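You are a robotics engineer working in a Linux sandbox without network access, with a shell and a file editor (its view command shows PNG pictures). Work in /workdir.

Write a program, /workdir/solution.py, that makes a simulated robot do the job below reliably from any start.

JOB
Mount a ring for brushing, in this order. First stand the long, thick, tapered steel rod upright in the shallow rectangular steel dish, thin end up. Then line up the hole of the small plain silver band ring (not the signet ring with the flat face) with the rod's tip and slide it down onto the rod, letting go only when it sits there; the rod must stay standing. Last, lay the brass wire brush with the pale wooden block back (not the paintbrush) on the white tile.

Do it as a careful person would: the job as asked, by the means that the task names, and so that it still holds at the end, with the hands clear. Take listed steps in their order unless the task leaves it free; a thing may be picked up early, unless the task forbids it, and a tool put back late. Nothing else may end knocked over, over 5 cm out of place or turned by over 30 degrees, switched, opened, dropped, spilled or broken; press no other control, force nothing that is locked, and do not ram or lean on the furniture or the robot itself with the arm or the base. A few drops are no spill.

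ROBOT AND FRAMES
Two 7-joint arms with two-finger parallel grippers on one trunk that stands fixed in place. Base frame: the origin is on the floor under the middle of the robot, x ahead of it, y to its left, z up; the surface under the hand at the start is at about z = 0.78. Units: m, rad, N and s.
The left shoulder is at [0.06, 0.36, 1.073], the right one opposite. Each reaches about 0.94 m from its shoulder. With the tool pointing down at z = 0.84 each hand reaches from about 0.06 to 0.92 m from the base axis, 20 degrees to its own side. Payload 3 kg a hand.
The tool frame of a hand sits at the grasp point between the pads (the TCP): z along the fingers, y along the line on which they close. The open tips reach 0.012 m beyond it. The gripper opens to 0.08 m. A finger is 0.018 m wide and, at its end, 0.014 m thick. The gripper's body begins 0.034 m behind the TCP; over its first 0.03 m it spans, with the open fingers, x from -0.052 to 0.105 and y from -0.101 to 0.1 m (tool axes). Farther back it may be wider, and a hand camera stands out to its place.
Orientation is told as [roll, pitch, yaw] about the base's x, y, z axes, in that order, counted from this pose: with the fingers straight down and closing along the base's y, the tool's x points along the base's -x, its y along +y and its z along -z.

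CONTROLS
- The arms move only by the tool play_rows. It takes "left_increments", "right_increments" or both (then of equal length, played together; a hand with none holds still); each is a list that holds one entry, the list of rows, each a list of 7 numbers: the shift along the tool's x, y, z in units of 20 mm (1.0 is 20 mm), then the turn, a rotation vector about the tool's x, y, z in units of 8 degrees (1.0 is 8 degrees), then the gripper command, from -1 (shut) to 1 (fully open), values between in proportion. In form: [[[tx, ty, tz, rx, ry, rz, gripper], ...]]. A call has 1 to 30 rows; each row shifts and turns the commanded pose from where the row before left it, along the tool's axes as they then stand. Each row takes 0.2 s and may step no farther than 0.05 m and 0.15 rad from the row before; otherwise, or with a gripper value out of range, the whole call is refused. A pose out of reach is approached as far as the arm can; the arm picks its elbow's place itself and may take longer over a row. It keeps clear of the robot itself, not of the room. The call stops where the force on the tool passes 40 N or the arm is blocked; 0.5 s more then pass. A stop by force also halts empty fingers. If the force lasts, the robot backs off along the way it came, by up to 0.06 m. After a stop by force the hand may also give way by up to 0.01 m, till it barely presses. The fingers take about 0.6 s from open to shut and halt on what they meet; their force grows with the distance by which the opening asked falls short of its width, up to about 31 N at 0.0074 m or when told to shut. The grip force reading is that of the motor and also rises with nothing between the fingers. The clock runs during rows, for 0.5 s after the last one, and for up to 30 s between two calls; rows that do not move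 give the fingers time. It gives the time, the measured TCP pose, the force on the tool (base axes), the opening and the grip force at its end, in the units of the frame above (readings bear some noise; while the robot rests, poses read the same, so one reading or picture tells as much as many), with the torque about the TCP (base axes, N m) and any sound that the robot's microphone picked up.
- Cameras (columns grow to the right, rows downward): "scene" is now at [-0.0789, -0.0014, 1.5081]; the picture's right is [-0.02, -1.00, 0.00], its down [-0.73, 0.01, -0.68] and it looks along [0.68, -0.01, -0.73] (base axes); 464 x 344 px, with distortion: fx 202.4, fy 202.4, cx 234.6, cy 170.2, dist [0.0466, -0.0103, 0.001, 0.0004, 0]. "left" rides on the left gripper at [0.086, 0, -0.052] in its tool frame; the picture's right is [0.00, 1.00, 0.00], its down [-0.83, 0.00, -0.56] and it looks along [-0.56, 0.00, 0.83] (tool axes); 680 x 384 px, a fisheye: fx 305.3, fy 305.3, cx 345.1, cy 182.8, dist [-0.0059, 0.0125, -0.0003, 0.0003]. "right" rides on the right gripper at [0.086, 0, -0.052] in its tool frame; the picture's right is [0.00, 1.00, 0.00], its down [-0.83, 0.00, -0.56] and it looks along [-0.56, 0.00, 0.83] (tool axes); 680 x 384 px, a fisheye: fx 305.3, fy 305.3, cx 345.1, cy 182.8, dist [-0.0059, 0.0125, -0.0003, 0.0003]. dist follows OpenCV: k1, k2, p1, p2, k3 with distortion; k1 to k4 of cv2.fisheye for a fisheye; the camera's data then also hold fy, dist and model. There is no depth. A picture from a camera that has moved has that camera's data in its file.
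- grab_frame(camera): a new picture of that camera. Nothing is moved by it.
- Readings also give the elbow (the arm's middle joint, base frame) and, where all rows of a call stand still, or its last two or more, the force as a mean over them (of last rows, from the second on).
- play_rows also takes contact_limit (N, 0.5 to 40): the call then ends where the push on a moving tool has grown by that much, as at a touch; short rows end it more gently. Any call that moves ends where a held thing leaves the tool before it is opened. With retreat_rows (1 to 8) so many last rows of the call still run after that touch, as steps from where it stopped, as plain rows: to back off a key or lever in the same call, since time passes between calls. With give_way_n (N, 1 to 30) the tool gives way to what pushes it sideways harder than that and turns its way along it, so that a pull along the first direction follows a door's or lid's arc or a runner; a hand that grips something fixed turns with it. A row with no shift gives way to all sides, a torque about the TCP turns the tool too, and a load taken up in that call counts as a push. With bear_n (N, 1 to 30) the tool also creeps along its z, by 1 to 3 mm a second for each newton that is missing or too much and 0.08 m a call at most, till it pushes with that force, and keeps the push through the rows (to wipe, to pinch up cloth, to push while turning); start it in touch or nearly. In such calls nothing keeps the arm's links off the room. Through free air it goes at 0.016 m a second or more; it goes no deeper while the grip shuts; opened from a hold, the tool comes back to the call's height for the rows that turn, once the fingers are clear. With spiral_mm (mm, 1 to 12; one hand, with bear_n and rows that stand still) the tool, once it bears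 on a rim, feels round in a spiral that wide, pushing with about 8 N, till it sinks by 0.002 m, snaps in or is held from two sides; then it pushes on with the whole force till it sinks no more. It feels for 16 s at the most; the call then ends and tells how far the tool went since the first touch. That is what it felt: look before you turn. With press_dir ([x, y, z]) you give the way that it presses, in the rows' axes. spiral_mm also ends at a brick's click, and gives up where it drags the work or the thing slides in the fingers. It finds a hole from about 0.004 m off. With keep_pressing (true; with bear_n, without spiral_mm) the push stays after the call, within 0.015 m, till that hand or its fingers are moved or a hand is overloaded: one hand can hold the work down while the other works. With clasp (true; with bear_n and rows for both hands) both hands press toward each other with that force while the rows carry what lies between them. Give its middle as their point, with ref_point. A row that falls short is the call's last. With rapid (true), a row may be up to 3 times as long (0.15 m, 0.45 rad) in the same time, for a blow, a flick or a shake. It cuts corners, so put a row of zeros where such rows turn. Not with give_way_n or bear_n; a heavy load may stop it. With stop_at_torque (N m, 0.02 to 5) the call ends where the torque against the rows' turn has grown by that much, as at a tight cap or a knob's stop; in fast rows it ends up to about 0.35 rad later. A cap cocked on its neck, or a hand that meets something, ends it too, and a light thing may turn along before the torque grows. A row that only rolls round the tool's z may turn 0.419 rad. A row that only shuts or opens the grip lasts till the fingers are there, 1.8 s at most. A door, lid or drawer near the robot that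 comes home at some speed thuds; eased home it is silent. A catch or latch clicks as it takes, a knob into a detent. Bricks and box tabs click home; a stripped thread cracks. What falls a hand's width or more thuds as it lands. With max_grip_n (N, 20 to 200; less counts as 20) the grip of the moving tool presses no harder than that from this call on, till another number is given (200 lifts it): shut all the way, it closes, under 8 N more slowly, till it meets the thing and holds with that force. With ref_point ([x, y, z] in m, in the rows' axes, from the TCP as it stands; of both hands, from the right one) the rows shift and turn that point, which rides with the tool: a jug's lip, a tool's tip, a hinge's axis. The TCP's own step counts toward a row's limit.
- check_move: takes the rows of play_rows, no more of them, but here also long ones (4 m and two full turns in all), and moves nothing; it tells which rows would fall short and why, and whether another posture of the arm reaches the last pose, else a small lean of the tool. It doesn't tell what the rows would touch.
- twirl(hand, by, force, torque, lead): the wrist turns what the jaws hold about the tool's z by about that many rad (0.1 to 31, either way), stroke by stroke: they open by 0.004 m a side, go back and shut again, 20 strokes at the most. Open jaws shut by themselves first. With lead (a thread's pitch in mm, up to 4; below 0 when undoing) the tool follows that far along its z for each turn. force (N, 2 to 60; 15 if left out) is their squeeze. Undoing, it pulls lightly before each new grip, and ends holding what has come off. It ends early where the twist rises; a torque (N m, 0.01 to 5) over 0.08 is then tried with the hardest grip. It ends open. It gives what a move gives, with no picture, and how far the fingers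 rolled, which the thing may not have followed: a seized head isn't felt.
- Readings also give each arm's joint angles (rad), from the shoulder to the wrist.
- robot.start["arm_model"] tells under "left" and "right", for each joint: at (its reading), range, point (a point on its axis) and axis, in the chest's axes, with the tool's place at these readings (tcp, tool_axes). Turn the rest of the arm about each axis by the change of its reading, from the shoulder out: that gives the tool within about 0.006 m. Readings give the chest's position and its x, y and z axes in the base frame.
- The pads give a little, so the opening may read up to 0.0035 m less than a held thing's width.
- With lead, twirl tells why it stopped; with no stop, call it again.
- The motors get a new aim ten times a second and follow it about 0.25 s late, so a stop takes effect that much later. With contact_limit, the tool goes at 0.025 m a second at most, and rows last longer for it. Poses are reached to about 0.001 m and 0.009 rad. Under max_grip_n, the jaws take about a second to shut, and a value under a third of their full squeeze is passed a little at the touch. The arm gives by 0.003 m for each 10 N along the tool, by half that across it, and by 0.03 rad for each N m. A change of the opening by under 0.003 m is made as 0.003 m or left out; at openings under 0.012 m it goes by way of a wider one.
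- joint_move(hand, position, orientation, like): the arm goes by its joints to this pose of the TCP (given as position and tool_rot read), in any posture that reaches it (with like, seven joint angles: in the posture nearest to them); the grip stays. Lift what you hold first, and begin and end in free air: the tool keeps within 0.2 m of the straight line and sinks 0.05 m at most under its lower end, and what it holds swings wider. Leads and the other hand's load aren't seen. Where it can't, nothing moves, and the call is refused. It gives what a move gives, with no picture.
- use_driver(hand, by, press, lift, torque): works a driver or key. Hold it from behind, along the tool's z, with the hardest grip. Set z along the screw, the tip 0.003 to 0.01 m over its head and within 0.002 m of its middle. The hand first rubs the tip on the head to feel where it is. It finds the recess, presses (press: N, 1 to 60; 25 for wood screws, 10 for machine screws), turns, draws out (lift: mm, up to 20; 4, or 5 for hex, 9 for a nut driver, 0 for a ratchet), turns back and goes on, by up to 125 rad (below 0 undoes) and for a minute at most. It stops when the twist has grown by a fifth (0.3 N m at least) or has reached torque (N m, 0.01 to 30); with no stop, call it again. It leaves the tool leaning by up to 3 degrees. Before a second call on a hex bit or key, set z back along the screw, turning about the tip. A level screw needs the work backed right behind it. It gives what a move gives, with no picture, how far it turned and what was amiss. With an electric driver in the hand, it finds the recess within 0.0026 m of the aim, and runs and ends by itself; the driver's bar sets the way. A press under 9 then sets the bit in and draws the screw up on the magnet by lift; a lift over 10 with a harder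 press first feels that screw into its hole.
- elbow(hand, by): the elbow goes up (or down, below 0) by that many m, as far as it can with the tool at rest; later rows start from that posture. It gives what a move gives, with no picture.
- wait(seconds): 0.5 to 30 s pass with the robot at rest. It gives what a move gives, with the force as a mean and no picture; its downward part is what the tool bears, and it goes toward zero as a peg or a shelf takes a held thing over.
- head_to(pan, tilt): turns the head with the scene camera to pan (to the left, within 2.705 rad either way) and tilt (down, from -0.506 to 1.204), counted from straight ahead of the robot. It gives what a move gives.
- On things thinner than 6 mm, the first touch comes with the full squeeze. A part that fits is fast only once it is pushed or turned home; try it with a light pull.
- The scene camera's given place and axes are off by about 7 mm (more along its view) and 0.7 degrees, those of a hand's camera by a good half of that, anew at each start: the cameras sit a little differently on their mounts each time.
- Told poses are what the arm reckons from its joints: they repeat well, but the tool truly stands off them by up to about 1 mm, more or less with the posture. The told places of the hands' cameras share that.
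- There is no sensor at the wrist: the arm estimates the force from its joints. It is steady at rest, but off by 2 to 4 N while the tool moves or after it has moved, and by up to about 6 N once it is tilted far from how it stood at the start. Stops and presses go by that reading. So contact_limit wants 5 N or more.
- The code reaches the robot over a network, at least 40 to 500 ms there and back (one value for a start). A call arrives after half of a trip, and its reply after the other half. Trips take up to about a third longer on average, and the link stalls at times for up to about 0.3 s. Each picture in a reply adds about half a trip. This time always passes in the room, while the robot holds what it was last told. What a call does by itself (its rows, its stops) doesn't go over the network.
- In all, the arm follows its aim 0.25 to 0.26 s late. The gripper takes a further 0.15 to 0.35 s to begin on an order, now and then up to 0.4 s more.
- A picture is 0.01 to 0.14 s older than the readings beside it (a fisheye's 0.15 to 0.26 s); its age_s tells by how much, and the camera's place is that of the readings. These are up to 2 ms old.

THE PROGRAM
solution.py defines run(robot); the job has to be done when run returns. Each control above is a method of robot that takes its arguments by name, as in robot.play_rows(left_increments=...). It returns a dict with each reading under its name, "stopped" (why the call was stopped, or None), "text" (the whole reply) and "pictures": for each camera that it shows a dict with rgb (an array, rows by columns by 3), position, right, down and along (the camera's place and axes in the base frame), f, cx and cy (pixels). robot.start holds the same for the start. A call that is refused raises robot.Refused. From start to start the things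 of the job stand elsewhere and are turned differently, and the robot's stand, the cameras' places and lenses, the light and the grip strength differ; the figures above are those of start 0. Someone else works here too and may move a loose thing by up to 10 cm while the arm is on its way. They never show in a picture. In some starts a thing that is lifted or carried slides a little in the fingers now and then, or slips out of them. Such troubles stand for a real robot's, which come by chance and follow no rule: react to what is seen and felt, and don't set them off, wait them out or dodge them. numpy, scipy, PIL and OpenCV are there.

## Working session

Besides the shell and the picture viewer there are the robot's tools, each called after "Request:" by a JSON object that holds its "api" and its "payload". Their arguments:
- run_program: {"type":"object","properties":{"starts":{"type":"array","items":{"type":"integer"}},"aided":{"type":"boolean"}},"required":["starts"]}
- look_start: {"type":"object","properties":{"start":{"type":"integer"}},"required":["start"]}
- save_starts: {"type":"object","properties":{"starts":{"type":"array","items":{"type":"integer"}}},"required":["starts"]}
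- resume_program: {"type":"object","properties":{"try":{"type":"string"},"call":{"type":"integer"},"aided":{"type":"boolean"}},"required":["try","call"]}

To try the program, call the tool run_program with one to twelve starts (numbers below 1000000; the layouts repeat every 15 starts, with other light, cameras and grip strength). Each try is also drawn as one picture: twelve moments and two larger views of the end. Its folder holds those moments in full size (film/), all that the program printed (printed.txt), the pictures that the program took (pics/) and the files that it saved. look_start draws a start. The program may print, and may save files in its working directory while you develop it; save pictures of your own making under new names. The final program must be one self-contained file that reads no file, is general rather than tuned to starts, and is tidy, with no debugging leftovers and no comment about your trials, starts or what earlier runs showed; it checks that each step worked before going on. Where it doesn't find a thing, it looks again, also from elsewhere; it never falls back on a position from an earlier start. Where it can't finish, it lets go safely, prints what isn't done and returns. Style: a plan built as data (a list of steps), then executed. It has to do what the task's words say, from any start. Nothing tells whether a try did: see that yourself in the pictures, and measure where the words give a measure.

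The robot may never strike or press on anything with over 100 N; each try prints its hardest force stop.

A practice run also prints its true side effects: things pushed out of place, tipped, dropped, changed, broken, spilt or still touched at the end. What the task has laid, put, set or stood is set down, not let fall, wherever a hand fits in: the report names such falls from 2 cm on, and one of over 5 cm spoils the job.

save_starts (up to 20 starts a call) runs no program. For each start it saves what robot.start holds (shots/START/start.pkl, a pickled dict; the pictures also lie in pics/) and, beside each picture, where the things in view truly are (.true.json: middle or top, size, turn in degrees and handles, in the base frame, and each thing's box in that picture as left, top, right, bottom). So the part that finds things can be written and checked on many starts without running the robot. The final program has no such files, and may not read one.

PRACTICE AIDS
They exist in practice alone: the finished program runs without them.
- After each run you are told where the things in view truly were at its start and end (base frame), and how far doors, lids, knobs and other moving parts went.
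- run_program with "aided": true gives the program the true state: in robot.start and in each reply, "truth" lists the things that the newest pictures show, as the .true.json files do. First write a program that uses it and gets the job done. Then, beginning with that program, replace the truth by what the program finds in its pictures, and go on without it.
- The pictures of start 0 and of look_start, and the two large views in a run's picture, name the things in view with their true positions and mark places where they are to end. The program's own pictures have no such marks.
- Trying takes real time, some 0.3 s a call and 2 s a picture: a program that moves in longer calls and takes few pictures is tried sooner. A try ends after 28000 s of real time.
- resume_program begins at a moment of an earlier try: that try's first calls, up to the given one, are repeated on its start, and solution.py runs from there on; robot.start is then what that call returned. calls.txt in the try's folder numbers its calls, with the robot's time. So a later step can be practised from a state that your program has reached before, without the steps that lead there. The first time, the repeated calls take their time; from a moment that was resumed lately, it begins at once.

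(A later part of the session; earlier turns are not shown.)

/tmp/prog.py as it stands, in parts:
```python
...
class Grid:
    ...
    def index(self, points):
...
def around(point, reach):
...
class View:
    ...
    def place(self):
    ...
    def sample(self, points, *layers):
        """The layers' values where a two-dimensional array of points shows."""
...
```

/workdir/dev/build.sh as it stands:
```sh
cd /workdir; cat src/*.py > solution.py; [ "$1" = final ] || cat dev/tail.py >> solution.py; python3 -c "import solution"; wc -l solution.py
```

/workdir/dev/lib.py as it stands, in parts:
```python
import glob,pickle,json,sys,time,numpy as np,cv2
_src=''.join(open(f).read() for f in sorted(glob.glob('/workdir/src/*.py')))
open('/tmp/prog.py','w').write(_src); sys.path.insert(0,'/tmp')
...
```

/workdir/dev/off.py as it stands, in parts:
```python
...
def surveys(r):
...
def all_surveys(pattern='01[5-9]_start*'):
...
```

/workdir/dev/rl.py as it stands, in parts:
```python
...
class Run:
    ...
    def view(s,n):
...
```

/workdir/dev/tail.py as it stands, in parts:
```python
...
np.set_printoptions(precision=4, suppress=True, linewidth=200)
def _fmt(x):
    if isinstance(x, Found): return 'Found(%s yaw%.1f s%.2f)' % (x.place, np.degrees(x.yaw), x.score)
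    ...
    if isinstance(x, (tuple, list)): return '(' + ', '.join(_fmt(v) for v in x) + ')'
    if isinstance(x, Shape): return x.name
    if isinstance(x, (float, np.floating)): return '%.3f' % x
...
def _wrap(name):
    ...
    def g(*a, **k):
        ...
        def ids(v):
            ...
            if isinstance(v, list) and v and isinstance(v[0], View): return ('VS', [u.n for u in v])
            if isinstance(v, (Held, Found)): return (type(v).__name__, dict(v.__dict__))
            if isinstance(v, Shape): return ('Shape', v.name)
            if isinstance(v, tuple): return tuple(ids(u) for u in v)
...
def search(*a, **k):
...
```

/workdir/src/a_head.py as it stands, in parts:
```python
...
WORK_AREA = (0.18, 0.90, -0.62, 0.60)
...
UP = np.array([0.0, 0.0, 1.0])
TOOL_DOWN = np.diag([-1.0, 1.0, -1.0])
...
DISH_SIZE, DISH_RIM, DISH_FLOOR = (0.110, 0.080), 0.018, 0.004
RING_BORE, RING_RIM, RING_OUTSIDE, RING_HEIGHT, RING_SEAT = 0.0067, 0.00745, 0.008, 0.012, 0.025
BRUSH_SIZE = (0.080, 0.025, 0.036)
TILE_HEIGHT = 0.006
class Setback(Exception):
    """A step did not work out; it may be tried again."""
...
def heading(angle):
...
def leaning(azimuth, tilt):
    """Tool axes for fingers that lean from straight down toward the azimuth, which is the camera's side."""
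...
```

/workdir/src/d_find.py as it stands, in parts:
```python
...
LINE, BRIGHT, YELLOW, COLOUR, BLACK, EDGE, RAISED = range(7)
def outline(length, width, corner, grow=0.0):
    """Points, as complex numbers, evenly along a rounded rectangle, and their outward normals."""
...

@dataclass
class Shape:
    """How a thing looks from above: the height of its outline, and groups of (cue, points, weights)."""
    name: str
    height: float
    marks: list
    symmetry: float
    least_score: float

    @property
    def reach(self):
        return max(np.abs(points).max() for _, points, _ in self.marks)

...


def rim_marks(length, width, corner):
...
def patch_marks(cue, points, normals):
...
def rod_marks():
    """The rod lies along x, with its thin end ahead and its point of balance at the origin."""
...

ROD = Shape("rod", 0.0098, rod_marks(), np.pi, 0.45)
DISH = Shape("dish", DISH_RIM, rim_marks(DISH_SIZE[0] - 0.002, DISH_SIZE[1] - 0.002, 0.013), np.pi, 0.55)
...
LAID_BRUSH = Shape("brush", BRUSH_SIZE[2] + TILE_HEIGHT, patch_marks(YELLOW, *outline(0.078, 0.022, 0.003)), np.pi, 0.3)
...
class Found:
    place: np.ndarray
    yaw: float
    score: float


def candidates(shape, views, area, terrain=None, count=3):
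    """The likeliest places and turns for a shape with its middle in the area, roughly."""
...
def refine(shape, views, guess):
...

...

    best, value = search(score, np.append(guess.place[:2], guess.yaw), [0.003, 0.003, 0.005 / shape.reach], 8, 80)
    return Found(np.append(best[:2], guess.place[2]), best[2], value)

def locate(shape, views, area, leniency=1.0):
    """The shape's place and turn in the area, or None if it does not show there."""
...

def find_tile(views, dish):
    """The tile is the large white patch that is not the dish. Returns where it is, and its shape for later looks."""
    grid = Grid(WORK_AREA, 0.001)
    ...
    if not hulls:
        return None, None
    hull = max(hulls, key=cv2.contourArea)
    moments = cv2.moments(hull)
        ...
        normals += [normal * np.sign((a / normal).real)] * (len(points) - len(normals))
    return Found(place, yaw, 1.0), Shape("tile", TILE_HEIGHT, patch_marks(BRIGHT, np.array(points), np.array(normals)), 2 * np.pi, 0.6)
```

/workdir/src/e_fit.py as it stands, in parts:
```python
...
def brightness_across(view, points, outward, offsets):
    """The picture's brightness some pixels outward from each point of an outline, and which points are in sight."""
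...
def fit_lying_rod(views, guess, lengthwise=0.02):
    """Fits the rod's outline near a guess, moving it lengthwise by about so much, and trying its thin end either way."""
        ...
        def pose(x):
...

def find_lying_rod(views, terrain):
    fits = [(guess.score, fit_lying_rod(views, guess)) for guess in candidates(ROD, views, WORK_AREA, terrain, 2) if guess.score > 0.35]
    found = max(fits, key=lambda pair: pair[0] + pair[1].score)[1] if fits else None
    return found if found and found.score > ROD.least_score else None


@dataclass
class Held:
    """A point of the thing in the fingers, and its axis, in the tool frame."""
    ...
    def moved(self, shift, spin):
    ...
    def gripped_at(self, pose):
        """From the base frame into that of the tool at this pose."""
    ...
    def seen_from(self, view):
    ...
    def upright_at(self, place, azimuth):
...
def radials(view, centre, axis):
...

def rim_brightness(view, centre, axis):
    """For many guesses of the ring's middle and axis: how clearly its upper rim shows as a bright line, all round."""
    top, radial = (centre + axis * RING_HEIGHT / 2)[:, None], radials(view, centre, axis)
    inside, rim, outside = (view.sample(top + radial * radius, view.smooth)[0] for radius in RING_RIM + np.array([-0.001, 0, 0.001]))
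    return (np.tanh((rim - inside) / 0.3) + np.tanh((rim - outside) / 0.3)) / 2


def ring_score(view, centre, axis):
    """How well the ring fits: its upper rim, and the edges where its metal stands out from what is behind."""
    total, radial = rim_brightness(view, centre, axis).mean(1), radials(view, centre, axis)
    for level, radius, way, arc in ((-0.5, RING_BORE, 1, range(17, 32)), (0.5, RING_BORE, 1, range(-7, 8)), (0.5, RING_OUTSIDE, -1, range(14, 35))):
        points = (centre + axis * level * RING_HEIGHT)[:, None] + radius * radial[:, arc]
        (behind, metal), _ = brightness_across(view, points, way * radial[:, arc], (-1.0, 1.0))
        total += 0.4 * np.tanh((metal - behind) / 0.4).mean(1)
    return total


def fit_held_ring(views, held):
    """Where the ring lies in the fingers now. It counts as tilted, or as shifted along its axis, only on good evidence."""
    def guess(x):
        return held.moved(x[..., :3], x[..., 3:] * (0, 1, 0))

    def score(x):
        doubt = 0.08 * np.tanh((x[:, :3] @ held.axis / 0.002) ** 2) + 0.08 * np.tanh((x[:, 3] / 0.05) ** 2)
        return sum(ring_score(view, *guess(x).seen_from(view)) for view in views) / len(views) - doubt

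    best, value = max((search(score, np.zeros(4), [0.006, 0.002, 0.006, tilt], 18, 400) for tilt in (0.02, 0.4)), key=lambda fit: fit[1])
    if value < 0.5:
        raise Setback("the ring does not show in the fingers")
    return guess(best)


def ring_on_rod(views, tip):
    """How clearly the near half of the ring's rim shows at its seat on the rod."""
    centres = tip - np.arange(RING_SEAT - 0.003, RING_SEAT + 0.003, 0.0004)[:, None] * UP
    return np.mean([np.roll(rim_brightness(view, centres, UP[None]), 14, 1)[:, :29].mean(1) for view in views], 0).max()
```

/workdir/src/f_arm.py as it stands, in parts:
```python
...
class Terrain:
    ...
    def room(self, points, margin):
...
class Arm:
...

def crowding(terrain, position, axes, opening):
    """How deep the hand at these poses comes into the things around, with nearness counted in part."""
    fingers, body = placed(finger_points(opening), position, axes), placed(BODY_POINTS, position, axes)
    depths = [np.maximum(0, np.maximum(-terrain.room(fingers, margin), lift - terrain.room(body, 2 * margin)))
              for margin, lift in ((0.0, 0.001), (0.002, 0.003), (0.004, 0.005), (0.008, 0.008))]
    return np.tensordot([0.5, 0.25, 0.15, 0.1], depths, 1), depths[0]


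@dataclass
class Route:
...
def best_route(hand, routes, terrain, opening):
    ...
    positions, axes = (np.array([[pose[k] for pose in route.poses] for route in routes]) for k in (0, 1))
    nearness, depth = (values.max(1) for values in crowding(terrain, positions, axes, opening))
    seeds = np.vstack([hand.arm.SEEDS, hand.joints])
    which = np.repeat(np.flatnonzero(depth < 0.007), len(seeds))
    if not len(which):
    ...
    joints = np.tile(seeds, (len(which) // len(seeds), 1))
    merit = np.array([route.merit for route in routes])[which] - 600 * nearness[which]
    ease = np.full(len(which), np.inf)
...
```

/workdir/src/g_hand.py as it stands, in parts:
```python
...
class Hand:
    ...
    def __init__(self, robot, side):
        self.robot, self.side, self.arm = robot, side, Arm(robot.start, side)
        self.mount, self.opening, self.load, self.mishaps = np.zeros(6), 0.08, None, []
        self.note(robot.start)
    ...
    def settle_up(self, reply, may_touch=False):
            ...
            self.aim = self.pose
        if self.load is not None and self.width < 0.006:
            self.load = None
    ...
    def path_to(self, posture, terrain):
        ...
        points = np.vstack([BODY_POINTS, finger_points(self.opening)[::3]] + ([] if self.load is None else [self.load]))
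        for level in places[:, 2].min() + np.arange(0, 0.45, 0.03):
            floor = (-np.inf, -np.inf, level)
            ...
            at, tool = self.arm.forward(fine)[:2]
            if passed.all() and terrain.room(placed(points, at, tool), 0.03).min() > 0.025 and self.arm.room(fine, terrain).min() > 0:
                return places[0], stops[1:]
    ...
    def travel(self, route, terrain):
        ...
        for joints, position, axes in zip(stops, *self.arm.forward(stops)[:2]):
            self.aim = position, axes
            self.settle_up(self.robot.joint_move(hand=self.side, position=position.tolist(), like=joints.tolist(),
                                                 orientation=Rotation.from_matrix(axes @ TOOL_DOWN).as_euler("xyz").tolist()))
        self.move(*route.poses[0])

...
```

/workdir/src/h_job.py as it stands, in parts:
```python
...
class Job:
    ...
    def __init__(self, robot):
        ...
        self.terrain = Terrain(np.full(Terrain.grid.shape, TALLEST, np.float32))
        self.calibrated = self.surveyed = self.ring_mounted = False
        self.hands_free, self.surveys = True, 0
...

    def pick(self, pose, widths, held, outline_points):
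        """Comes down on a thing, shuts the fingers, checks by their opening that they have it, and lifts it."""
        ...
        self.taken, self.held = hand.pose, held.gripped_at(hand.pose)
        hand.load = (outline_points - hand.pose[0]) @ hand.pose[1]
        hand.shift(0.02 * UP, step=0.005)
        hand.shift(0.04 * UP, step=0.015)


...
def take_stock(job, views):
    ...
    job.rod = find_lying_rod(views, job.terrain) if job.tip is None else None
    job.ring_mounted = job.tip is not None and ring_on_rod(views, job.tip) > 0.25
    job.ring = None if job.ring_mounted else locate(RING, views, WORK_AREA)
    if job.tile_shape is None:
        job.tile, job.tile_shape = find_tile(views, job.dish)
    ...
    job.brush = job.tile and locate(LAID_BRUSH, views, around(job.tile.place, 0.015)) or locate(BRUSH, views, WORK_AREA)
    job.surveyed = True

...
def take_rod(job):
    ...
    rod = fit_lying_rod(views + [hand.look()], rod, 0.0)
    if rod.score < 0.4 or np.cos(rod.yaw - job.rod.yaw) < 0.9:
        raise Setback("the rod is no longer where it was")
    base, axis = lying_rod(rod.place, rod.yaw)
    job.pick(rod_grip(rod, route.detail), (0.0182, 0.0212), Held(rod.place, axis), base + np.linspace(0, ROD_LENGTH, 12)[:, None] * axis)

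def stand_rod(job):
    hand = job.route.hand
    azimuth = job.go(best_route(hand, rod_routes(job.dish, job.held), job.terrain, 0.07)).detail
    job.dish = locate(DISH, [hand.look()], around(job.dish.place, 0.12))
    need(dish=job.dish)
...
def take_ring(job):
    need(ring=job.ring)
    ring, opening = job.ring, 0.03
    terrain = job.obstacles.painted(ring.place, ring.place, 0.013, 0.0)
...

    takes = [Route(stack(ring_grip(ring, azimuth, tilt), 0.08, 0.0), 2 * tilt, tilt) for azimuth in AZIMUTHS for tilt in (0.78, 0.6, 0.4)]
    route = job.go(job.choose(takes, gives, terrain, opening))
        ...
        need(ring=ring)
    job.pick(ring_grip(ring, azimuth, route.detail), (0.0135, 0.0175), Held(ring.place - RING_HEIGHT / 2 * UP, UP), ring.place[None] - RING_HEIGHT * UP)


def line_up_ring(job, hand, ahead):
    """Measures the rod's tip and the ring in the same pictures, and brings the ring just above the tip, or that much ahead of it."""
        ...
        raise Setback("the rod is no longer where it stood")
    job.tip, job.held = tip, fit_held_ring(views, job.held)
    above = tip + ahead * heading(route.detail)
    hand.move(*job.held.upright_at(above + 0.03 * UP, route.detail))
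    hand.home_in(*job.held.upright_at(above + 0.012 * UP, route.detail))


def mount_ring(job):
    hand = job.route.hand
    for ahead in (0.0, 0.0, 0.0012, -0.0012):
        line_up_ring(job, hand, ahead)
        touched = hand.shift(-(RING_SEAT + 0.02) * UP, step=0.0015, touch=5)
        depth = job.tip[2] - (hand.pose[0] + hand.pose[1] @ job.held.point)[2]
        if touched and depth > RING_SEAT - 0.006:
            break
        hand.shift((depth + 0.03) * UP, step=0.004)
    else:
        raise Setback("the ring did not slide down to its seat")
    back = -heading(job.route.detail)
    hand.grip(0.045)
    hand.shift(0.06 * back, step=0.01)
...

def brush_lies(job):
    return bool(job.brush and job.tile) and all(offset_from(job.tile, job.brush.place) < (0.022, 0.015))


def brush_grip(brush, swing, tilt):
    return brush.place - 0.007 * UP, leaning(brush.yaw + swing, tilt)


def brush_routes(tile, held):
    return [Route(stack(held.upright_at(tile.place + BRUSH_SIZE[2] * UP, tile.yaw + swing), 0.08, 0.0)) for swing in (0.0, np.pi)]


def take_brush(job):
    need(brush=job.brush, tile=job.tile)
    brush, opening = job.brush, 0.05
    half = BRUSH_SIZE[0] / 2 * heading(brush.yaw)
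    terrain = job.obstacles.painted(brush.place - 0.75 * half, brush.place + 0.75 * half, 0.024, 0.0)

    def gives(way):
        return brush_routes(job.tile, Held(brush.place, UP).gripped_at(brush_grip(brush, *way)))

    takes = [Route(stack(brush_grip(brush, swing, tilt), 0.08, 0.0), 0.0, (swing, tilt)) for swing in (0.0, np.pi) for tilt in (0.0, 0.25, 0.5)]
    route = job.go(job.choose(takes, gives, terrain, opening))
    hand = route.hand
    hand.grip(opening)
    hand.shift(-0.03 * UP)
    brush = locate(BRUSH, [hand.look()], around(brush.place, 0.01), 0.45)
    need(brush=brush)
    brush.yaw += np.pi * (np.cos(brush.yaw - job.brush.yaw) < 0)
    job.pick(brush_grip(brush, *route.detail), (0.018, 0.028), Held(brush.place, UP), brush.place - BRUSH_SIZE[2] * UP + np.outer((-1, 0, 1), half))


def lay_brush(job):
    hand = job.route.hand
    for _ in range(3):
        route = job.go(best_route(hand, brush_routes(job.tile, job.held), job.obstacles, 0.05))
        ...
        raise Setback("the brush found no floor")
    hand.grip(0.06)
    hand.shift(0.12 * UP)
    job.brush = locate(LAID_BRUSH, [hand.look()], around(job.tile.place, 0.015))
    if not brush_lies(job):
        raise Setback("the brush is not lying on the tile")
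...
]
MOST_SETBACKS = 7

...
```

```bash
cd /workdir; python3 - <<'E'
def edit(p,*pairs):
    s=open(p).read()
    for a,b in pairs:
        assert s.count(a)==1,(p,a,s.count(a))
        s=s.replace(a,b)
    open(p,'w').write(s)
def between(p,a,b):
    s=open(p).read(); return s[s.index(a):s.index(b)]
edit('src/e_fit.py',
(between('src/e_fit.py',"def find_lying_rod","@dataclass\nclass Held"),'''def find_lying_rod(views, terrain):
    fits = [(guess.score, fit_lying_rod(views, guess)) for guess in candidates(ROD, views, WORK_AREA, terrain, 2)]
    rough_score, found = max(fits, key=lambda pair: pair[0] + pair[1].score)
    return found if (rough_score + found.score) / 2 > ROD.least_score else None


'''),
(between('src/e_fit.py',"def rim_brightness","def ring_on_rod"),'''def rim_brightness(view, centre, axis):
    """For many guesses of the ring's middle and axis: how clearly the near half of its upper rim shows as a bright line."""
    top, radial = (centre + axis * RING_HEIGHT / 2)[:, None], radials(view, centre, axis)[:, range(-14, 15)]
    inside, rim, outside = (view.sample(top + radial * radius, view.smooth)[0] for radius in RING_RIM + np.array([-0.001, 0, 0.001]))
    return (np.tanh((rim - inside) / 0.3) + np.tanh((rim - outside) / 0.3)).mean(1) / 2


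def ring_score(view, centre, axis):
    """How well the ring fits: its upper rim, and the edges where its metal stands out from what is behind."""
    total, radial = 0.4 * rim_brightness(view, centre, axis), radials(view, centre, axis)
    for weight, level, radius, way, arc in ((0.5, 0.5, RING_BORE, 1, range(-7, 8)), (0.6, 0.5, RING_OUTSIDE, -1, range(14, 35)),
                                            (0.3, -0.5, RING_BORE, 1, range(17, 32)), (0.2, -0.5, RING_OUTSIDE, -1, range(-8, 9))):
        points = (centre + axis * level * RING_HEIGHT)[:, None] + radius * radial[:, arc]
        (behind, metal), _ = brightness_across(view, points, way * radial[:, arc], (-1.5, 1.5))
        total += weight * np.tanh((metal - behind) / 0.4).mean(1)
    return total


def fit_held_ring(views, held, play):
    """Where the ring lies in the fingers now. It counts as tilted, or as shifted along its axis within the play, only on good evidence."""
    def guess(x):
        return held.moved(x[..., :3], x[..., 3:] * (0, 1, 0))

    def score(x):
        slide = x[:, :3] @ held.axis
        doubt = 0.05 * np.tanh((slide / 0.002) ** 2) + 0.1 * (slide / play) ** 4 + 0.08 * np.tanh((x[:, 3] / 0.05) ** 2)
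        return sum(ring_score(view, *guess(x).seen_from(view)) for view in views) / len(views) - doubt

    best, value = max((search(score, np.zeros(4), [0.006, 0.002, 0.006, tilt], 18, 400) for tilt in (0.02, 0.4)), key=lambda fit: fit[1])
    if value < 0.45:
        raise Setback("the ring does not show in the fingers")
    return guess(best)


'''),
('''    """How clearly the near half of the ring's rim shows at its seat on the rod."""''','''    """How clearly the ring's rim shows at its seat on the rod."""'''),
("np.roll(rim_brightness(view, centres, UP[None]), 14, 1)[:, :29].mean(1) for","rim_brightness(view, centres, UP[None]) for"),
)
edit('src/d_find.py',
('''    """How a thing looks from above: the height of its outline, and groups of (cue, points, weights)."""
    name: str
''','''    """How a thing looks from above: the height of its outline, and groups of (cue, points, weights)."""
'''),
('''    least_score: float

''','''    least_score: float
    section: tuple = None

'''),
(between('src/d_find.py','ROD = Shape(','@dataclass\nclass Found'),'''def tipped_brush_marks():
    """The brush lies on its side, with its pale back toward +y and its brass bristles toward -y."""
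    points, normals = outline(0.078, 0.011, 0.002)
    row = np.linspace(-0.03, 0.03, 20)
    return patch_marks(BRIGHT, points + 0.0125j, normals) + [(COLOUR, np.append(row, row - 0.01j), 0.4), (COLOUR, np.append(row - 0.028j, row + 0.028j), -0.2)]


ROD = Shape(0.0098, rod_marks(), np.pi, 0.44)
DISH = Shape(DISH_RIM, rim_marks(DISH_SIZE[0] - 0.002, DISH_SIZE[1] - 0.002, 0.013), np.pi, 0.55)
RING = Shape(RING_HEIGHT, rim_marks(2 * RING_RIM, 2 * RING_RIM, RING_RIM), 0.01, 0.72)
BRUSHES = [Shape(section[1] + lift, marks, symmetry, least_score, section) for lift in (0.0, 0.007) for section, marks, symmetry, least_score in (
    (BRUSH_SECTION, patch_marks(BRIGHT, *outline(0.078, 0.022, 0.003)), np.pi, 0.7), (BRUSH_SECTION[::-1], tipped_brush_marks(), 2 * np.pi, 0.95))]
BRUSHES_ON_TILE = [Shape(section[1] + TILE_HEIGHT, patch_marks(YELLOW, *outline(0.078, section[0], 0.003)), np.pi, 0.3, section)
                   for section in (BRUSH_SECTION, BRUSH_SECTION[::-1])]


'''),
('''    yaw: float
    score: float
''','''    yaw: float
    score: float
    shape: Shape = None
'''),
("best[2], value)","best[2], value, shape)"),
('''def find_tile(''','''def locate_any(shapes, views, area):
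    """The best match among the shapes that a thing may have."""
    return max(filter(None, (locate(shape, views, area) for shape in shapes)), key=lambda found: found.score / found.shape.least_score, default=None)


def find_tile('''),
("Returns where it is, and its shape for later looks.","Its outline is kept for later looks."),
("        return None, None\n","        return None\n"),
('''Found(place, yaw, 1.0), Shape("tile", TILE_HEIGHT, patch_marks(BRIGHT, np.array(points), np.array(normals)), 2 * np.pi, 0.6)''','''Found(place, yaw, 1.0, Shape(TILE_HEIGHT, patch_marks(BRIGHT, np.array(points), np.array(normals)), 2 * np.pi, 0.6))'''),
)
edit('src/a_head.py',("BRUSH_SIZE = (0.080, 0.025, 0.036)","BRUSH_LENGTH, BRUSH_SECTION = 0.080, (0.022, 0.036)"))
edit('src/f_arm.py',
(between('src/f_arm.py','def crowding','@dataclass\nclass Route'),'''def crowding(terrain, position, axes, opening):
    """How cramped the hand is at these poses, from 0 to 1, and whether it would surely run into something."""
    fingers, body = placed(finger_points(opening), position, axes), placed(BODY_POINTS, position, axes)
    depths = [np.clip(np.maximum(-terrain.room(fingers, margin), 0.002 + margin - terrain.room(body, 0.002 + 2 * margin)) / 0.007, 0, 1)
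              for margin in (0.0, 0.002, 0.004, 0.008)]
    return np.tensordot([0.5, 0.25, 0.15, 0.1], depths, 1), depths[0] == 1


'''),
("    nearness, depth = (","    cramped, blocked = ("),
("np.flatnonzero(depth < 0.007)","np.flatnonzero(~blocked)"),
("600 * nearness[which]","8 * cramped[which]"),
)
edit('src/g_hand.py',
("self.mount, self.opening, self.load, self.mishaps = np.zeros(6), 0.08, None, []","self.mount, self.opening, self.mishaps = np.zeros(6), 0.08, []\n        self.load, self.least_width = None, 0.0"),
('if self.load is not None and self.width < 0.006:','if self.load is not None and (self.width < self.least_width or "left the tool" in (reply["stopped"] or "")):'),
("np.arange(0, 0.45, 0.03)","np.arange(0, 0.45, 0.015)"),
("terrain.room(placed(points, at, tool), 0.03).min() > 0.025","terrain.room(placed(points, at, tool), 0.025).min() > 0.018"),
('''            self.aim = position, axes
            self.settle_up(self.robot.joint_move(hand=self.side, position=position.tolist(), like=joints.tolist(),
                                                 orientation=Rotation.from_matrix(axes @ TOOL_DOWN).as_euler("xyz").tolist()))
''','''            orientation = Rotation.from_matrix(axes @ TOOL_DOWN).as_euler("xyz")
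            reply = self.robot.joint_move(hand=self.side, position=position.tolist(), orientation=orientation.tolist(), like=joints.tolist())
            self.aim = position, axes
            self.settle_up(reply)
'''),
)
J='src/h_job.py'
edit(J,
("self.calibrated = self.surveyed = self.ring_mounted = False","self.calibrated = self.surveyed = self.ring_mounted = self.brush_set_down = False"),
("def pick(self, pose, widths, held, outline_points):","def pick(self, pose, widths, least_width, held, outline_points):"),
('''        hand.load = (outline_points - hand.pose[0]) @ hand.pose[1]
        hand.shift(0.02 * UP, step=0.005)
        hand.shift(0.04 * UP, step=0.015)
''','''        hand.load, hand.least_width = (outline_points - hand.pose[0]) @ hand.pose[1], least_width
        hand.shift(0.025 * UP, step=0.005)
'''),
("job.ring_mounted = job.tip is not None and ring_on_rod(views, job.tip) > 0.25","job.ring_mounted = job.tip is not None and (job.ring_mounted or ring_on_rod(views, job.tip) > 0.08)"),
(between(J,"    if job.tile_shape is None:","    job.surveyed = True"),'''    job.tile = locate(job.tile_shape, views, WORK_AREA) if job.tile_shape else find_tile(views, job.dish)
    job.tile_shape = job.tile_shape or job.tile and job.tile.shape
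    job.brush = locate_any(BRUSHES, views, WORK_AREA) or job.tile and locate_any(BRUSHES_ON_TILE, views, around(job.tile.place, 0.05))
'''),
("if rod.score < 0.4 or np.cos","if rod.score < 0.2 + 30 * np.linalg.norm(rod.place - job.rod.place) or np.cos"),
("(0.0182, 0.0212), Held","(0.0182, 0.0212), 0.008, Held"),
("ring, opening = job.ring, 0.03","ring, opening = job.ring, 0.026"),
("0.08, 0.0), 2 * tilt, tilt)","0.08, 0.0), 4 * tilt, tilt)"),
("(0.0135, 0.0175), Held","(0.0135, 0.0175), 0.0133, Held"),
("def line_up_ring(job, hand, ahead):","def line_up_ring(job, hand, ahead, play):"),
("fit_held_ring(views, job.held)","fit_held_ring(views, job.held, play)"),
("above + 0.012 * UP","above + 0.014 * UP"),
(between(J,"def mount_ring","    else:\n        raise Setback(\"the ring did not slide"),'''def mount_ring(job):
    """Lowers the ring till it sits. If it meets the rod's tip instead, that tells how high it is in the fingers."""
    hand, play = job.route.hand, 0.006
    for ahead in (0.0, 0.0, 0.0013, -0.0013, 0.0):
        line_up_ring(job, hand, ahead, play)
        touched = hand.shift(-(RING_SEAT + 0.026) * UP, step=0.0015, touch=5)
        depth = job.tip[2] - (hand.pose[0] + hand.pose[1] @ job.held.point)[2]
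        if touched and depth > RING_SEAT - 0.01:
            break
        if depth < 0.005:
            job.held, play = job.held.moved((depth + RING_HEIGHT / 2) * job.held.axis, np.zeros(3)), 0.001
        hand.shift((depth + 0.03) * UP, step=0.004)
'''),
(between(J,"def brush_lies","def lay_brush"),'''def brush_lies(job):
    return bool(job.brush_set_down and job.brush and job.tile) and all(offset_from(job.tile, job.brush.place) < (0.022, 0.015))


def brush_grip(brush, swing, tilt):
    return brush.place - 0.009 * UP, leaning(brush.yaw + swing, tilt)


def brush_routes(tile, held, height):
    return [Route(stack(held.upright_at(tile.place + height * UP, tile.yaw + swing), 0.07, 0.0)) for swing in (0.0, np.pi)]


def take_brush(job):
    """The brush is taken across, whether it stands on its bristles or lies on its side."""
    need(brush=job.brush, tile=job.tile)
    brush, (width, height) = job.brush, job.brush.shape.section
    half, opening = BRUSH_LENGTH / 2 * heading(brush.yaw), width + 0.024
    terrain = job.obstacles.painted(brush.place - 0.75 * half, brush.place + 0.75 * half, width / 2 + 0.013, 0.0)

    def gives(way):
        return brush_routes(job.tile, Held(brush.place, UP).gripped_at(brush_grip(brush, *way)), height)

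    takes = [Route(stack(brush_grip(brush, swing, tilt), 0.08, 0.0), 0.0, (swing, tilt)) for swing in (0.0, np.pi) for tilt in (0.0, 0.25, 0.5)]
    route = job.go(job.choose(takes, gives, terrain, opening))
    hand = route.hand
    hand.grip(opening)
    hand.shift(-0.03 * UP)
    brush = locate(brush.shape, [hand.look()], around(brush.place, 0.01), 0.45)
    need(brush=brush)
    brush.yaw += np.pi * (np.cos(brush.yaw - job.brush.yaw) < 0)
    job.brush_set_down = False
    job.pick(brush_grip(brush, *route.detail), (width - 0.005, width + 0.006), 0.015, Held(brush.place, UP), brush.place - height * UP + np.outer((-1, 0, 1), half))


'''),
('''    hand = job.route.hand
    for _ in range(3):
        route = job.go(best_route(hand, brush_routes(job.tile, job.held), job.obstacles, 0.05))''','''    hand, (width, height) = job.route.hand, job.brush.shape.section
    for _ in range(3):
        route = job.go(best_route(hand, brush_routes(job.tile, job.held, height), job.obstacles, 0.05))'''),
('''    hand.grip(0.06)
    hand.shift(0.12 * UP)
    job.brush = locate(LAID_BRUSH, [hand.look()], around(job.tile.place, 0.015))
''','''    hand.grip(width + 0.035)
    hand.shift(0.12 * UP)
    job.brush_set_down, job.brush = True, locate_any(BRUSHES_ON_TILE, [hand.look()], around(job.tile.place, 0.02))
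'''),
("MOST_SETBACKS = 7","MOST_SETBACKS = 12"),
)
s=open('dev/tail.py').read()
s=s.replace("    if isinstance(x, Shape): return x.name","    if isinstance(x, Shape): return _name(x)").replace("return ('Shape', v.name)","return ('Shape', _name(v))")
s=s.replace("return (type(v).__name__, dict(v.__dict__))","return (type(v).__name__, {k: x for k, x in v.__dict__.items() if k != 'shape'})")
s=s.replace("def _fmt(x):","""def _name(x):
    for k, v in list(globals().items()):
        if v is x and k.isupper(): return k.lower()
        if isinstance(v, list) and k.isupper():
            for i, u in enumerate(v):
                if u is x: return '%s%d' % (k.lower(), i)
    return 'tile'
def _fmt(x):""")
open('dev/tail.py','w').write(s)
E
sh dev/build.sh; cat > /tmp/t.py <<'E'
from off import *
A=all_surveys(); k=int(sys.argv[1]); r=Run('016_start40')
A=A[k::6]+[(f'dropped{ids[0]}',(lambda ids=ids:[r.view(i) for i in ids])) for ids in surveys(r)[-2:][k:k+1]]
for name,f in A:
    vs=f(); out=[]
    for sh in BRUSHES:
        g=locate(sh,vs,WORK_AREA,0.0); out.append('%.2f(%.2f %.2f)'%(g.score,*g.place[:2]))
    t=find_tile(vs,locate(DISH,vs,WORK_AREA))
    for sh in BRUSHES_ON_TILE:
        g=locate(sh,vs,around(t.place,0.05),-9); out.append('%.2f'%g.score)
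    print(name,*out,flush=True)
E
(dev/py /tmp/t.py 0 & dev/py /tmp/t.py 1; wait) 2>&1 | sort
```

```text
1414 solution.py
015_30:0 0.99(0.24 -0.22) 0.80(0.20 0.47) 0.57(0.44 -0.54) 0.79(0.21 -0.41) 0.13 0.08
016_33:0 0.99(0.39 -0.16) 0.78(0.21 -0.41) 0.63(0.39 -0.16) 0.80(0.22 -0.41) 0.13 0.08
016_33:26 1.00(0.39 -0.17) 0.71(0.37 0.37) 0.67(0.39 -0.16) 0.69(0.47 0.44) 0.13 0.08
016_36:0 0.99(0.41 -0.31) 0.82(0.19 0.47) 0.57(0.44 -0.54) 0.82(0.19 0.46) 0.13 0.08
016_36:26 1.01(0.41 -0.31) 1.00(0.18 0.48) 0.54(0.41 -0.30) 1.04(0.19 0.48) 0.13 0.08
016_41:0 0.97(0.39 -0.35) 0.77(0.21 -0.41) 0.61(0.39 -0.35) 0.79(0.22 -0.41) 0.13 0.08
016_41:20 0.96(0.39 -0.35) 0.70(0.44 0.25) 0.60(0.39 -0.35) 0.66(0.28 -0.43) 0.15 0.08
dropped120 0.61(0.44 -0.54) 1.00(0.34 -0.08) 0.60(0.44 -0.54) 1.14(0.34 -0.09) 0.17 0.10
dropped138 0.51(0.44 -0.54) 0.95(0.34 -0.09) 0.52(0.44 -0.54) 1.11(0.34 -0.09) 0.13 0.06
s15 0.98(0.24 -0.22) 0.78(0.20 0.45) 0.62(0.44 -0.54) 0.77(0.20 0.45) 0.13 0.08
s16 1.00(0.24 -0.22) 0.80(0.21 -0.41) 0.60(0.44 -0.54) 0.83(0.22 -0.41) 0.16 0.08
s21 0.97(0.41 -0.31) 0.71(0.21 -0.41) 0.60(0.41 -0.31) 0.73(0.19 -0.43) 0.13 0.08
s22 0.99(0.24 -0.22) 0.83(0.21 -0.41) 0.60(0.44 -0.54) 0.84(0.22 -0.41) 0.12 0.08
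s29 0.99(0.24 -0.22) 0.79(0.20 0.47) 0.58(0.44 -0.54) 0.77(0.20 0.46) 0.12 0.08
```

```bash
cd /workdir; cat > dev/ed.py <<'E'
def edit(p,*pairs):
    s=open(p).read()
    for a,b in pairs:
        assert s.count(a)==1,(p,a,s.count(a))
        s=s.replace(a,b)
    open(p,'w').write(s)
def between(p,a,b):
    s=open(p).read(); i=s.index(a); return s[i:s.index(b,i)]
A,B,C,D,E,F,G,J=('/workdir/src/'+n+'.py' for n in 'a_head b_view c_height d_find e_fit f_arm g_hand h_job'.split())
E
dev/py - <<'E'
from ed import *
edit(D,(between(D,"    row = np.linspace(-0.03","ROD = Shape"),'''    row, beyond = np.linspace(-0.03, 0.03, 20), np.outer((-1, 1), np.linspace(0.046, 0.058, 6)).ravel()
    return patch_marks(BRIGHT, points + 0.0125j, normals) + [(BRIGHT, beyond + 0.0125j, -0.3), (COLOUR, np.append(row, row - 0.01j), 0.5),
                                                             (COLOUR, np.concatenate([row - 0.028j, row + 0.028j, beyond, beyond - 0.01j]), -0.5)]


'''))
E
(dev/py /tmp/t.py 0 & dev/py /tmp/t.py 1; wait) 2>&1 | sort
```

```text
015_30:0 0.99(0.24 -0.22) 0.76(0.38 0.37) 0.57(0.44 -0.54) 0.70(0.20 0.47) 0.13 0.08
016_33:0 0.99(0.39 -0.16) 0.78(0.37 0.37) 0.63(0.39 -0.16) 0.77(0.21 -0.41) 0.13 0.08
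016_33:26 1.00(0.39 -0.17) 0.77(0.37 0.37) 0.67(0.39 -0.16) 0.64(0.28 -0.43) 0.13 0.08
016_36:0 0.99(0.41 -0.31) 0.78(0.19 0.49) 0.57(0.44 -0.54) 0.77(0.19 0.49) 0.13 0.08
016_36:26 1.01(0.41 -0.31) 0.86(0.18 0.50) 0.54(0.41 -0.30) 0.85(0.19 0.49) 0.13 0.08
016_41:0 0.97(0.39 -0.35) 0.80(0.38 0.37) 0.61(0.39 -0.35) 0.76(0.19 -0.41) 0.13 0.08
016_41:20 0.96(0.39 -0.35) 0.75(0.38 0.37) 0.60(0.39 -0.35) 0.67(0.19 0.50) 0.15 0.08
dropped120 0.61(0.44 -0.54) 1.01(0.34 -0.08) 0.60(0.44 -0.54) 1.17(0.34 -0.09) 0.17 0.10
dropped138 0.51(0.44 -0.54) 0.98(0.34 -0.08) 0.52(0.44 -0.54) 1.13(0.34 -0.08) 0.13 0.06
s15 0.98(0.24 -0.22) 0.78(0.38 0.37) 0.62(0.44 -0.54) 0.76(0.20 0.45) 0.13 0.08
s16 1.00(0.24 -0.22) 0.81(0.21 -0.41) 0.60(0.44 -0.54) 0.70(0.25 -0.32) 0.16 0.08
s21 0.97(0.41 -0.31) 0.78(0.38 0.37) 0.60(0.41 -0.31) 0.78(0.19 -0.42) 0.13 0.08
s22 0.99(0.24 -0.22) 0.77(0.38 0.37) 0.60(0.44 -0.54) 0.74(0.18 0.47) 0.12 0.08
s29 0.99(0.24 -0.22) 0.80(0.37 0.37) 0.58(0.44 -0.54) 0.74(0.20 0.46) 0.12 0.08
```

```bash
cd /workdir; sed -i 's/2 \* np.pi, 0.95))\]/2 * np.pi, 0.92))]/' src/d_find.py; sh dev/build.sh
```

```text
1415 solution.py
```

Request:
{"api": "run_program", "payload": {"starts": [38,40,41,42], "aided": true}}

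```text
start 38: the program ran to its end; ended at 624 s after 410 calls; force stops 0; side effects: none; picture: runs/017_start38/film.png
truly, at the start (base frame, m): ring mandrel middle [0.66, -0.092, 0.789], turned 121.0 degrees; done dish top [0.654, -0.308, 0.784], turned -139.0 degrees; plain band ring middle [0.229, 0.219, 0.786], turned 80.0 degrees; brass wire brush middle [0.251, -0.221, 0.798], turned -175.0 degrees; white tile top [0.295, 0.143, 0.786], turned -94.0 degrees; polishing mop middle [0.52, 0.283, 0.888], turned to -0.0 degrees (shut 0.0, open 360.0); square needle file middle [0.489, -0.254, 0.783], turned -92.0 degrees; round needle file middle [0.467, -0.246, 0.783], turned -89.0 degrees; flat needle file middle [0.445, -0.238, 0.783], turned -86.0 degrees; round-nose pliers handle middle [0.464, -0.411, 0.783], turned to 0.0 degrees (shut 0.0, open 28.0); round-nose pliers middle [0.47, -0.423, 0.784], turned 6.0 degrees; flat-nose pliers middle [0.35, -0.228, 0.784], turned 9.0 degrees; flat-nose pliers handle middle [0.35, -0.217, 0.783], turned to 0.0 degrees (shut 0.0, open 28.0); steel dish middle [0.654, -0.308, 0.789], turned -139.0 degrees; tweezers arm middle [0.296, -0.251, 0.784], turned to 0.0 degrees (shut 0.0, open 4.0); steel tweezers middle [0.304, -0.247, 0.784], turned -1.0 degrees
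truly, at the end (base frame, m): ring mandrel middle [0.655, -0.309, 0.894], turned 13.0 degrees; done dish top [0.654, -0.308, 0.784], turned -139.0 degrees; plain band ring middle [0.655, -0.309, 0.979], turned 15.0 degrees; brass wire brush middle [0.294, 0.145, 0.799], turned 3.0 degrees; white tile top [0.295, 0.143, 0.786], turned -94.0 degrees; bath lid middle [0.469, -0.79, 0.908], turned to -0.0 degrees (shut 0.0, open 105.0); steel bench block middle [0.365, -0.53, 0.79], turned -82.0 degrees; scale tare button middle [0.439, -0.615, 0.799], slid to -0.0 (shut 0.0, open 0.002); bench polisher middle [0.52, 0.42, 0.859], turned -90.0 degrees; ultrasonic bath middle [0.47, -0.79, 0.842], turned -90.0 degrees; bench polisher plug middle [0.62, 0.637, 0.885], turned 0.0 degrees; soldering brick middle [0.281, -0.364, 0.798], turned -90.0 degrees; scale middle [0.525, -0.56, 0.789], turned -90.0 degrees; bath switch middle [0.41, -0.84, 0.816], turned to 13.0 degrees (shut 13.0, open -13.0); polisher switch middle [0.456, 0.385, 0.809], turned to 13.0 degrees (shut 13.0, open -13.0); rouge bar middle [0.37, 0.37, 0.791], turned -75.0 degrees
truly, parts that move: polishing mop turns from 0 (shut) to 360 (open) degrees: -0 at the start, -0 to -0 on the way, -0 at the end; round-nose pliers handle turns from 0 (shut) to 28 (open) degrees: 0 at the start, 0 to 0 on the way, 0 at the end; flat-nose pliers handle turns from 0 (shut) to 28 (open) degrees: 0 at the start, 0 to 0 on the way, 0 at the end; tweezers arm turns from 0 (shut) to 4 (open) degrees: 0 at the start, 0 to 0 on the way, 0 at the end; scale tare button slides from 0 (shut) to 2 (open) mm: -0 at the start, -0 to -0 on the way, -0 at the end; bath lid turns from 0 (shut) to 105 (open) degrees: -0 at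 the start, -0 to -0 on the way, -0 at the end; polisher switch turns from 13 (shut) to -13 (open) degrees: 13 at the start, 13 to 13 on the way, 13 at the end; catch drawer slides from 0 (shut) to 270 (open) mm: 0 at the start, 0 to 0 on the way, 0 at the end
Could not stand the rod in the dish: the thing slipped out of the fingers
Could not lay the brush on the tile: the thing slipped out of the fingers
END clock 623.5

start 40: the program ran to its end; ended at 337 s after 192 calls; force stops 0; side effects: none; picture: runs/017_start40/film.png
truly, at the start (base frame, m): ring mandrel middle [0.685, 0.092, 0.789], turned 169.0 degrees; done dish top [0.598, -0.236, 0.784], turned 68.0 degrees; plain band ring middle [0.495, 0.088, 0.786], turned 44.0 degrees; brass wire brush middle [0.397, -0.303, 0.798], turned -89.0 degrees; white tile top [0.295, 0.143, 0.786], turned -94.0 degrees; polishing mop middle [0.52, 0.283, 0.888], turned to -0.0 degrees (shut 0.0, open 360.0); bench polisher middle [0.52, 0.42, 0.859], turned -90.0 degrees; square needle file middle [0.489, -0.254, 0.783], turned -92.0 degrees; round needle file middle [0.467, -0.246, 0.783], turned -89.0 degrees; flat needle file middle [0.445, -0.238, 0.783], turned -86.0 degrees; steel dish middle [0.598, -0.236, 0.789], turned 68.0 degrees; fine emery stick middle [0.454, 0.199, 0.783], turned -89.0 degrees; polisher switch middle [0.456, 0.385, 0.809], turned to 13.0 degrees (shut 13.0, open -13.0); flat-nose pliers middle [0.35, -0.228, 0.784], turned 9.0 degrees; flat-nose pliers handle middle [0.35, -0.217, 0.783], turned to 0.0 degrees (shut 0.0, open 28.0); coarse emery stick middle [0.428, 0.199, 0.783], turned -93.0 degrees
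truly, at the end (base frame, m): ring mandrel middle [0.597, -0.235, 0.894], turned -1.0 degrees; done dish top [0.598, -0.236, 0.784], turned 68.0 degrees; plain band ring middle [0.596, -0.235, 0.979], turned 5.0 degrees; brass wire brush middle [0.299, 0.147, 0.805], turned -176.0 degrees; white tile top [0.295, 0.143, 0.786], turned -94.0 degrees; bath lid middle [0.469, -0.79, 0.908], turned to -0.0 degrees (shut 0.0, open 105.0); steel bench block middle [0.365, -0.53, 0.79], turned -82.0 degrees; scale tare button middle [0.439, -0.615, 0.799], slid to -0.0 (shut 0.0, open 0.002); bench polisher middle [0.52, 0.42, 0.859], turned -90.0 degrees; ultrasonic bath middle [0.47, -0.79, 0.842], turned -90.0 degrees; bench polisher plug middle [0.62, 0.637, 0.885], turned 0.0 degrees; soldering brick middle [0.281, -0.364, 0.798], turned -90.0 degrees; scale middle [0.525, -0.56, 0.789], turned -90.0 degrees; bath switch middle [0.41, -0.84, 0.816], turned to 13.0 degrees (shut 13.0, open -13.0); rouge bar middle [0.37, 0.37, 0.791], turned -75.0 degrees; round-nose pliers middle [0.47, -0.423, 0.784], turned 6.0 degrees
truly, parts that move: polishing mop turns from 0 (shut) to 360 (open) degrees: -0 at the start, -0 to -0 on the way, -0 at the end; polisher switch turns from 13 (shut) to -13 (open) degrees: 13 at the start, 13 to 13 on the way, 13 at the end; flat-nose pliers handle turns from 0 (shut) to 28 (open) degrees: 0 at the start, 0 to 0 on the way, 0 at the end; round-nose pliers handle turns from 0 (shut) to 28 (open) degrees: 0 at the start, 0 to 0 on the way, 0 at the end; scale tare button slides from 0 (shut) to 2 (open) mm: -0 at the start, -0 to -0 on the way, -0 at the end; tweezers arm turns from 0 (shut) to 4 (open) degrees: 0 at the start, 0 to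 0 on the way, 0 at the end; bath lid turns from 0 (shut) to 105 (open) degrees: -0 at the start, -0 to -0 on the way, -0 at the end; bath switch turns from 13 (shut) to -13 (open) degrees: 13 at the start, 13 to 13 on the way, 13 at the end
END clock 336.6

start 41: the program ran to its end; ended at 293 s after 188 calls; force stops 0; side effects: none; picture: runs/017_start41/film.png
truly, at the start (base frame, m): ring mandrel middle [0.651, 0.054, 0.789], turned -105.0 degrees; done dish top [0.622, -0.173, 0.784], turned 77.0 degrees; plain band ring middle [0.328, 0.233, 0.786], turned 129.0 degrees; brass wire brush middle [0.389, -0.353, 0.798], turned -48.0 degrees; white tile top [0.295, 0.143, 0.786], turned -94.0 degrees; polishing mop middle [0.52, 0.283, 0.888], turned to -0.0 degrees (shut 0.0, open 360.0); fine emery stick middle [0.454, 0.2, 0.783], turned -89.0 degrees; coarse emery stick middle [0.428, 0.2, 0.783], turned -93.0 degrees; square needle file middle [0.489, -0.254, 0.783], turned -92.0 degrees; round needle file middle [0.467, -0.246, 0.783], turned -89.0 degrees; bench polisher middle [0.52, 0.42, 0.859], turned -90.0 degrees; flat needle file middle [0.445, -0.238, 0.783], turned -86.0 degrees; steel dish middle [0.622, -0.173, 0.789], turned 77.0 degrees; round-nose pliers handle middle [0.464, -0.411, 0.783], turned to 0.0 degrees (shut 0.0, open 28.0); polisher switch middle [0.455, 0.385, 0.809], turned to 13.0 degrees (shut 13.0, open -13.0); round-nose pliers middle [0.471, -0.423, 0.784], turned 6.0 degrees
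truly, at the end (base frame, m): ring mandrel middle [0.624, -0.173, 0.894], turned -9.0 degrees; done dish top [0.622, -0.173, 0.784], turned 77.0 degrees; brass wire brush middle [0.298, 0.147, 0.805], turned -176.0 degrees; white tile top [0.295, 0.143, 0.786], turned -94.0 degrees; bath lid middle [0.469, -0.79, 0.908], turned to -0.0 degrees (shut 0.0, open 105.0); steel bench block middle [0.365, -0.53, 0.79], turned -82.0 degrees; scale tare button middle [0.439, -0.615, 0.799], slid to -0.0 (shut 0.0, open 0.002); bench polisher middle [0.52, 0.42, 0.859], turned -90.0 degrees; ultrasonic bath middle [0.47, -0.79, 0.842], turned -90.0 degrees; bench polisher plug middle [0.62, 0.638, 0.885], turned 0.0 degrees; soldering brick middle [0.281, -0.364, 0.798], turned -90.0 degrees; scale middle [0.525, -0.56, 0.789], turned -90.0 degrees; bath switch middle [0.41, -0.84, 0.816], turned to 13.0 degrees (shut 13.0, open -13.0); rouge bar middle [0.37, 0.37, 0.791], turned -75.0 degrees; polisher switch middle [0.455, 0.385, 0.809], turned to 13.0 degrees (shut 13.0, open -13.0); round-nose pliers middle [0.471, -0.423, 0.784], turned 6.0 degrees
truly, parts that move: polishing mop turns from 0 (shut) to 360 (open) degrees: -0 at the start, -0 to -0 on the way, -0 at the end; round-nose pliers handle turns from 0 (shut) to 28 (open) degrees: 0 at the start, 0 to 0 on the way, 0 at the end; polisher switch turns from 13 (shut) to -13 (open) degrees: 13 at the start, 13 to 13 on the way, 13 at the end; flat-nose pliers handle turns from 0 (shut) to 28 (open) degrees: 0 at the start, 0 to 0 on the way, 0 at the end; tweezers arm turns from 0 (shut) to 4 (open) degrees: 0 at the start, 0 to 0 on the way, 0 at the end; scale tare button slides from 0 (shut) to 2 (open)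 mm: -0 at the start, -0 to -0 on the way, -0 at the end; bath lid turns from 0 (shut) to 105 (open) degrees: -0 at the start, -0 to -0 on the way, -0 at the end; catch drawer slides from 0 (shut) to 270 (open) mm: 0 at the start, 0 to 0 on the way, 0 at the end
END clock 293.2

start 42: the program ran to its end; ended at 325 s after 200 calls; force stops 0; side effects: none; picture: runs/017_start42/film.png
truly, at the start (base frame, m): ring mandrel middle [0.619, 0.092, 0.79], turned 82.0 degrees; done dish top [0.659, -0.202, 0.784], turned 160.0 degrees; brass wire brush middle [0.241, -0.224, 0.798], turned -165.0 degrees; white tile top [0.295, 0.143, 0.786], turned -94.0 degrees; polishing mop middle [0.52, 0.283, 0.888], turned to -0.0 degrees (shut 0.0, open 360.0); bench polisher middle [0.52, 0.42, 0.859], turned -90.0 degrees; square needle file middle [0.489, -0.254, 0.783], turned -92.0 degrees; steel dish middle [0.659, -0.202, 0.789], turned 160.0 degrees; round needle file middle [0.467, -0.246, 0.783], turned -89.0 degrees; flat needle file middle [0.445, -0.238, 0.783], turned -86.0 degrees; round-nose pliers handle middle [0.464, -0.411, 0.783], turned to 0.0 degrees (shut 0.0, open 28.0); round-nose pliers middle [0.47, -0.423, 0.784], turned 6.0 degrees; fine emery stick middle [0.454, 0.199, 0.783], turned -89.0 degrees; flat-nose pliers middle [0.35, -0.228, 0.784], turned 9.0 degrees; flat-nose pliers handle middle [0.35, -0.217, 0.783], turned to 0.0 degrees (shut 0.0, open 28.0); coarse emery stick middle [0.428, 0.199, 0.783], turned -93.0 degrees
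truly, at the end (base frame, m): ring mandrel middle [0.66, -0.2, 0.894], turned 122.0 degrees; done dish top [0.659, -0.202, 0.784], turned 160.0 degrees; plain band ring middle [0.66, -0.2, 0.979], turned -106.0 degrees; brass wire brush middle [0.299, 0.147, 0.805], turned -176.0 degrees; white tile top [0.295, 0.143, 0.786], turned -94.0 degrees; bath lid middle [0.469, -0.79, 0.908], turned to -0.0 degrees (shut 0.0, open 105.0); steel bench block middle [0.365, -0.53, 0.79], turned -82.0 degrees; scale tare button middle [0.439, -0.615, 0.799], slid to -0.0 (shut 0.0, open 0.002); bench polisher middle [0.52, 0.42, 0.859], turned -90.0 degrees; ultrasonic bath middle [0.47, -0.79, 0.842], turned -90.0 degrees; bench polisher plug middle [0.62, 0.637, 0.885], turned 0.0 degrees; soldering brick middle [0.281, -0.364, 0.798], turned -90.0 degrees; scale middle [0.525, -0.56, 0.789], turned -90.0 degrees; bath switch middle [0.41, -0.84, 0.816], turned to 13.0 degrees (shut 13.0, open -13.0); rouge bar middle [0.37, 0.37, 0.791], turned -75.0 degrees; polisher switch middle [0.456, 0.385, 0.809], turned to 13.0 degrees (shut 13.0, open -13.0)
truly, parts that move: polishing mop turns from 0 (shut) to 360 (open) degrees: -0 at the start, -0 to -0 on the way, -0 at the end; round-nose pliers handle turns from 0 (shut) to 28 (open) degrees: 0 at the start, 0 to 0 on the way, 0 at the end; flat-nose pliers handle turns from 0 (shut) to 28 (open) degrees: 0 at the start, 0 to 0 on the way, 0 at the end; tweezers arm turns from 0 (shut) to 4 (open) degrees: 0 at the start, 0 to 0 on the way, 0 at the end; scale tare button slides from 0 (shut) to 2 (open) mm: -0 at the start, -0 to -0 on the way, -0 at the end; bath lid turns from 0 (shut) to 105 (open) degrees: -0 at the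 start, -0 to -0 on the way, -0 at the end; polisher switch turns from 13 (shut) to -13 (open) degrees: 13 at the start, 13 to 13 on the way, 13 at the end; catch drawer slides from 0 (shut) to 270 (open) mm: 0 at the start, 0 to 0 on the way, 0 at the end
END clock 325.0
```

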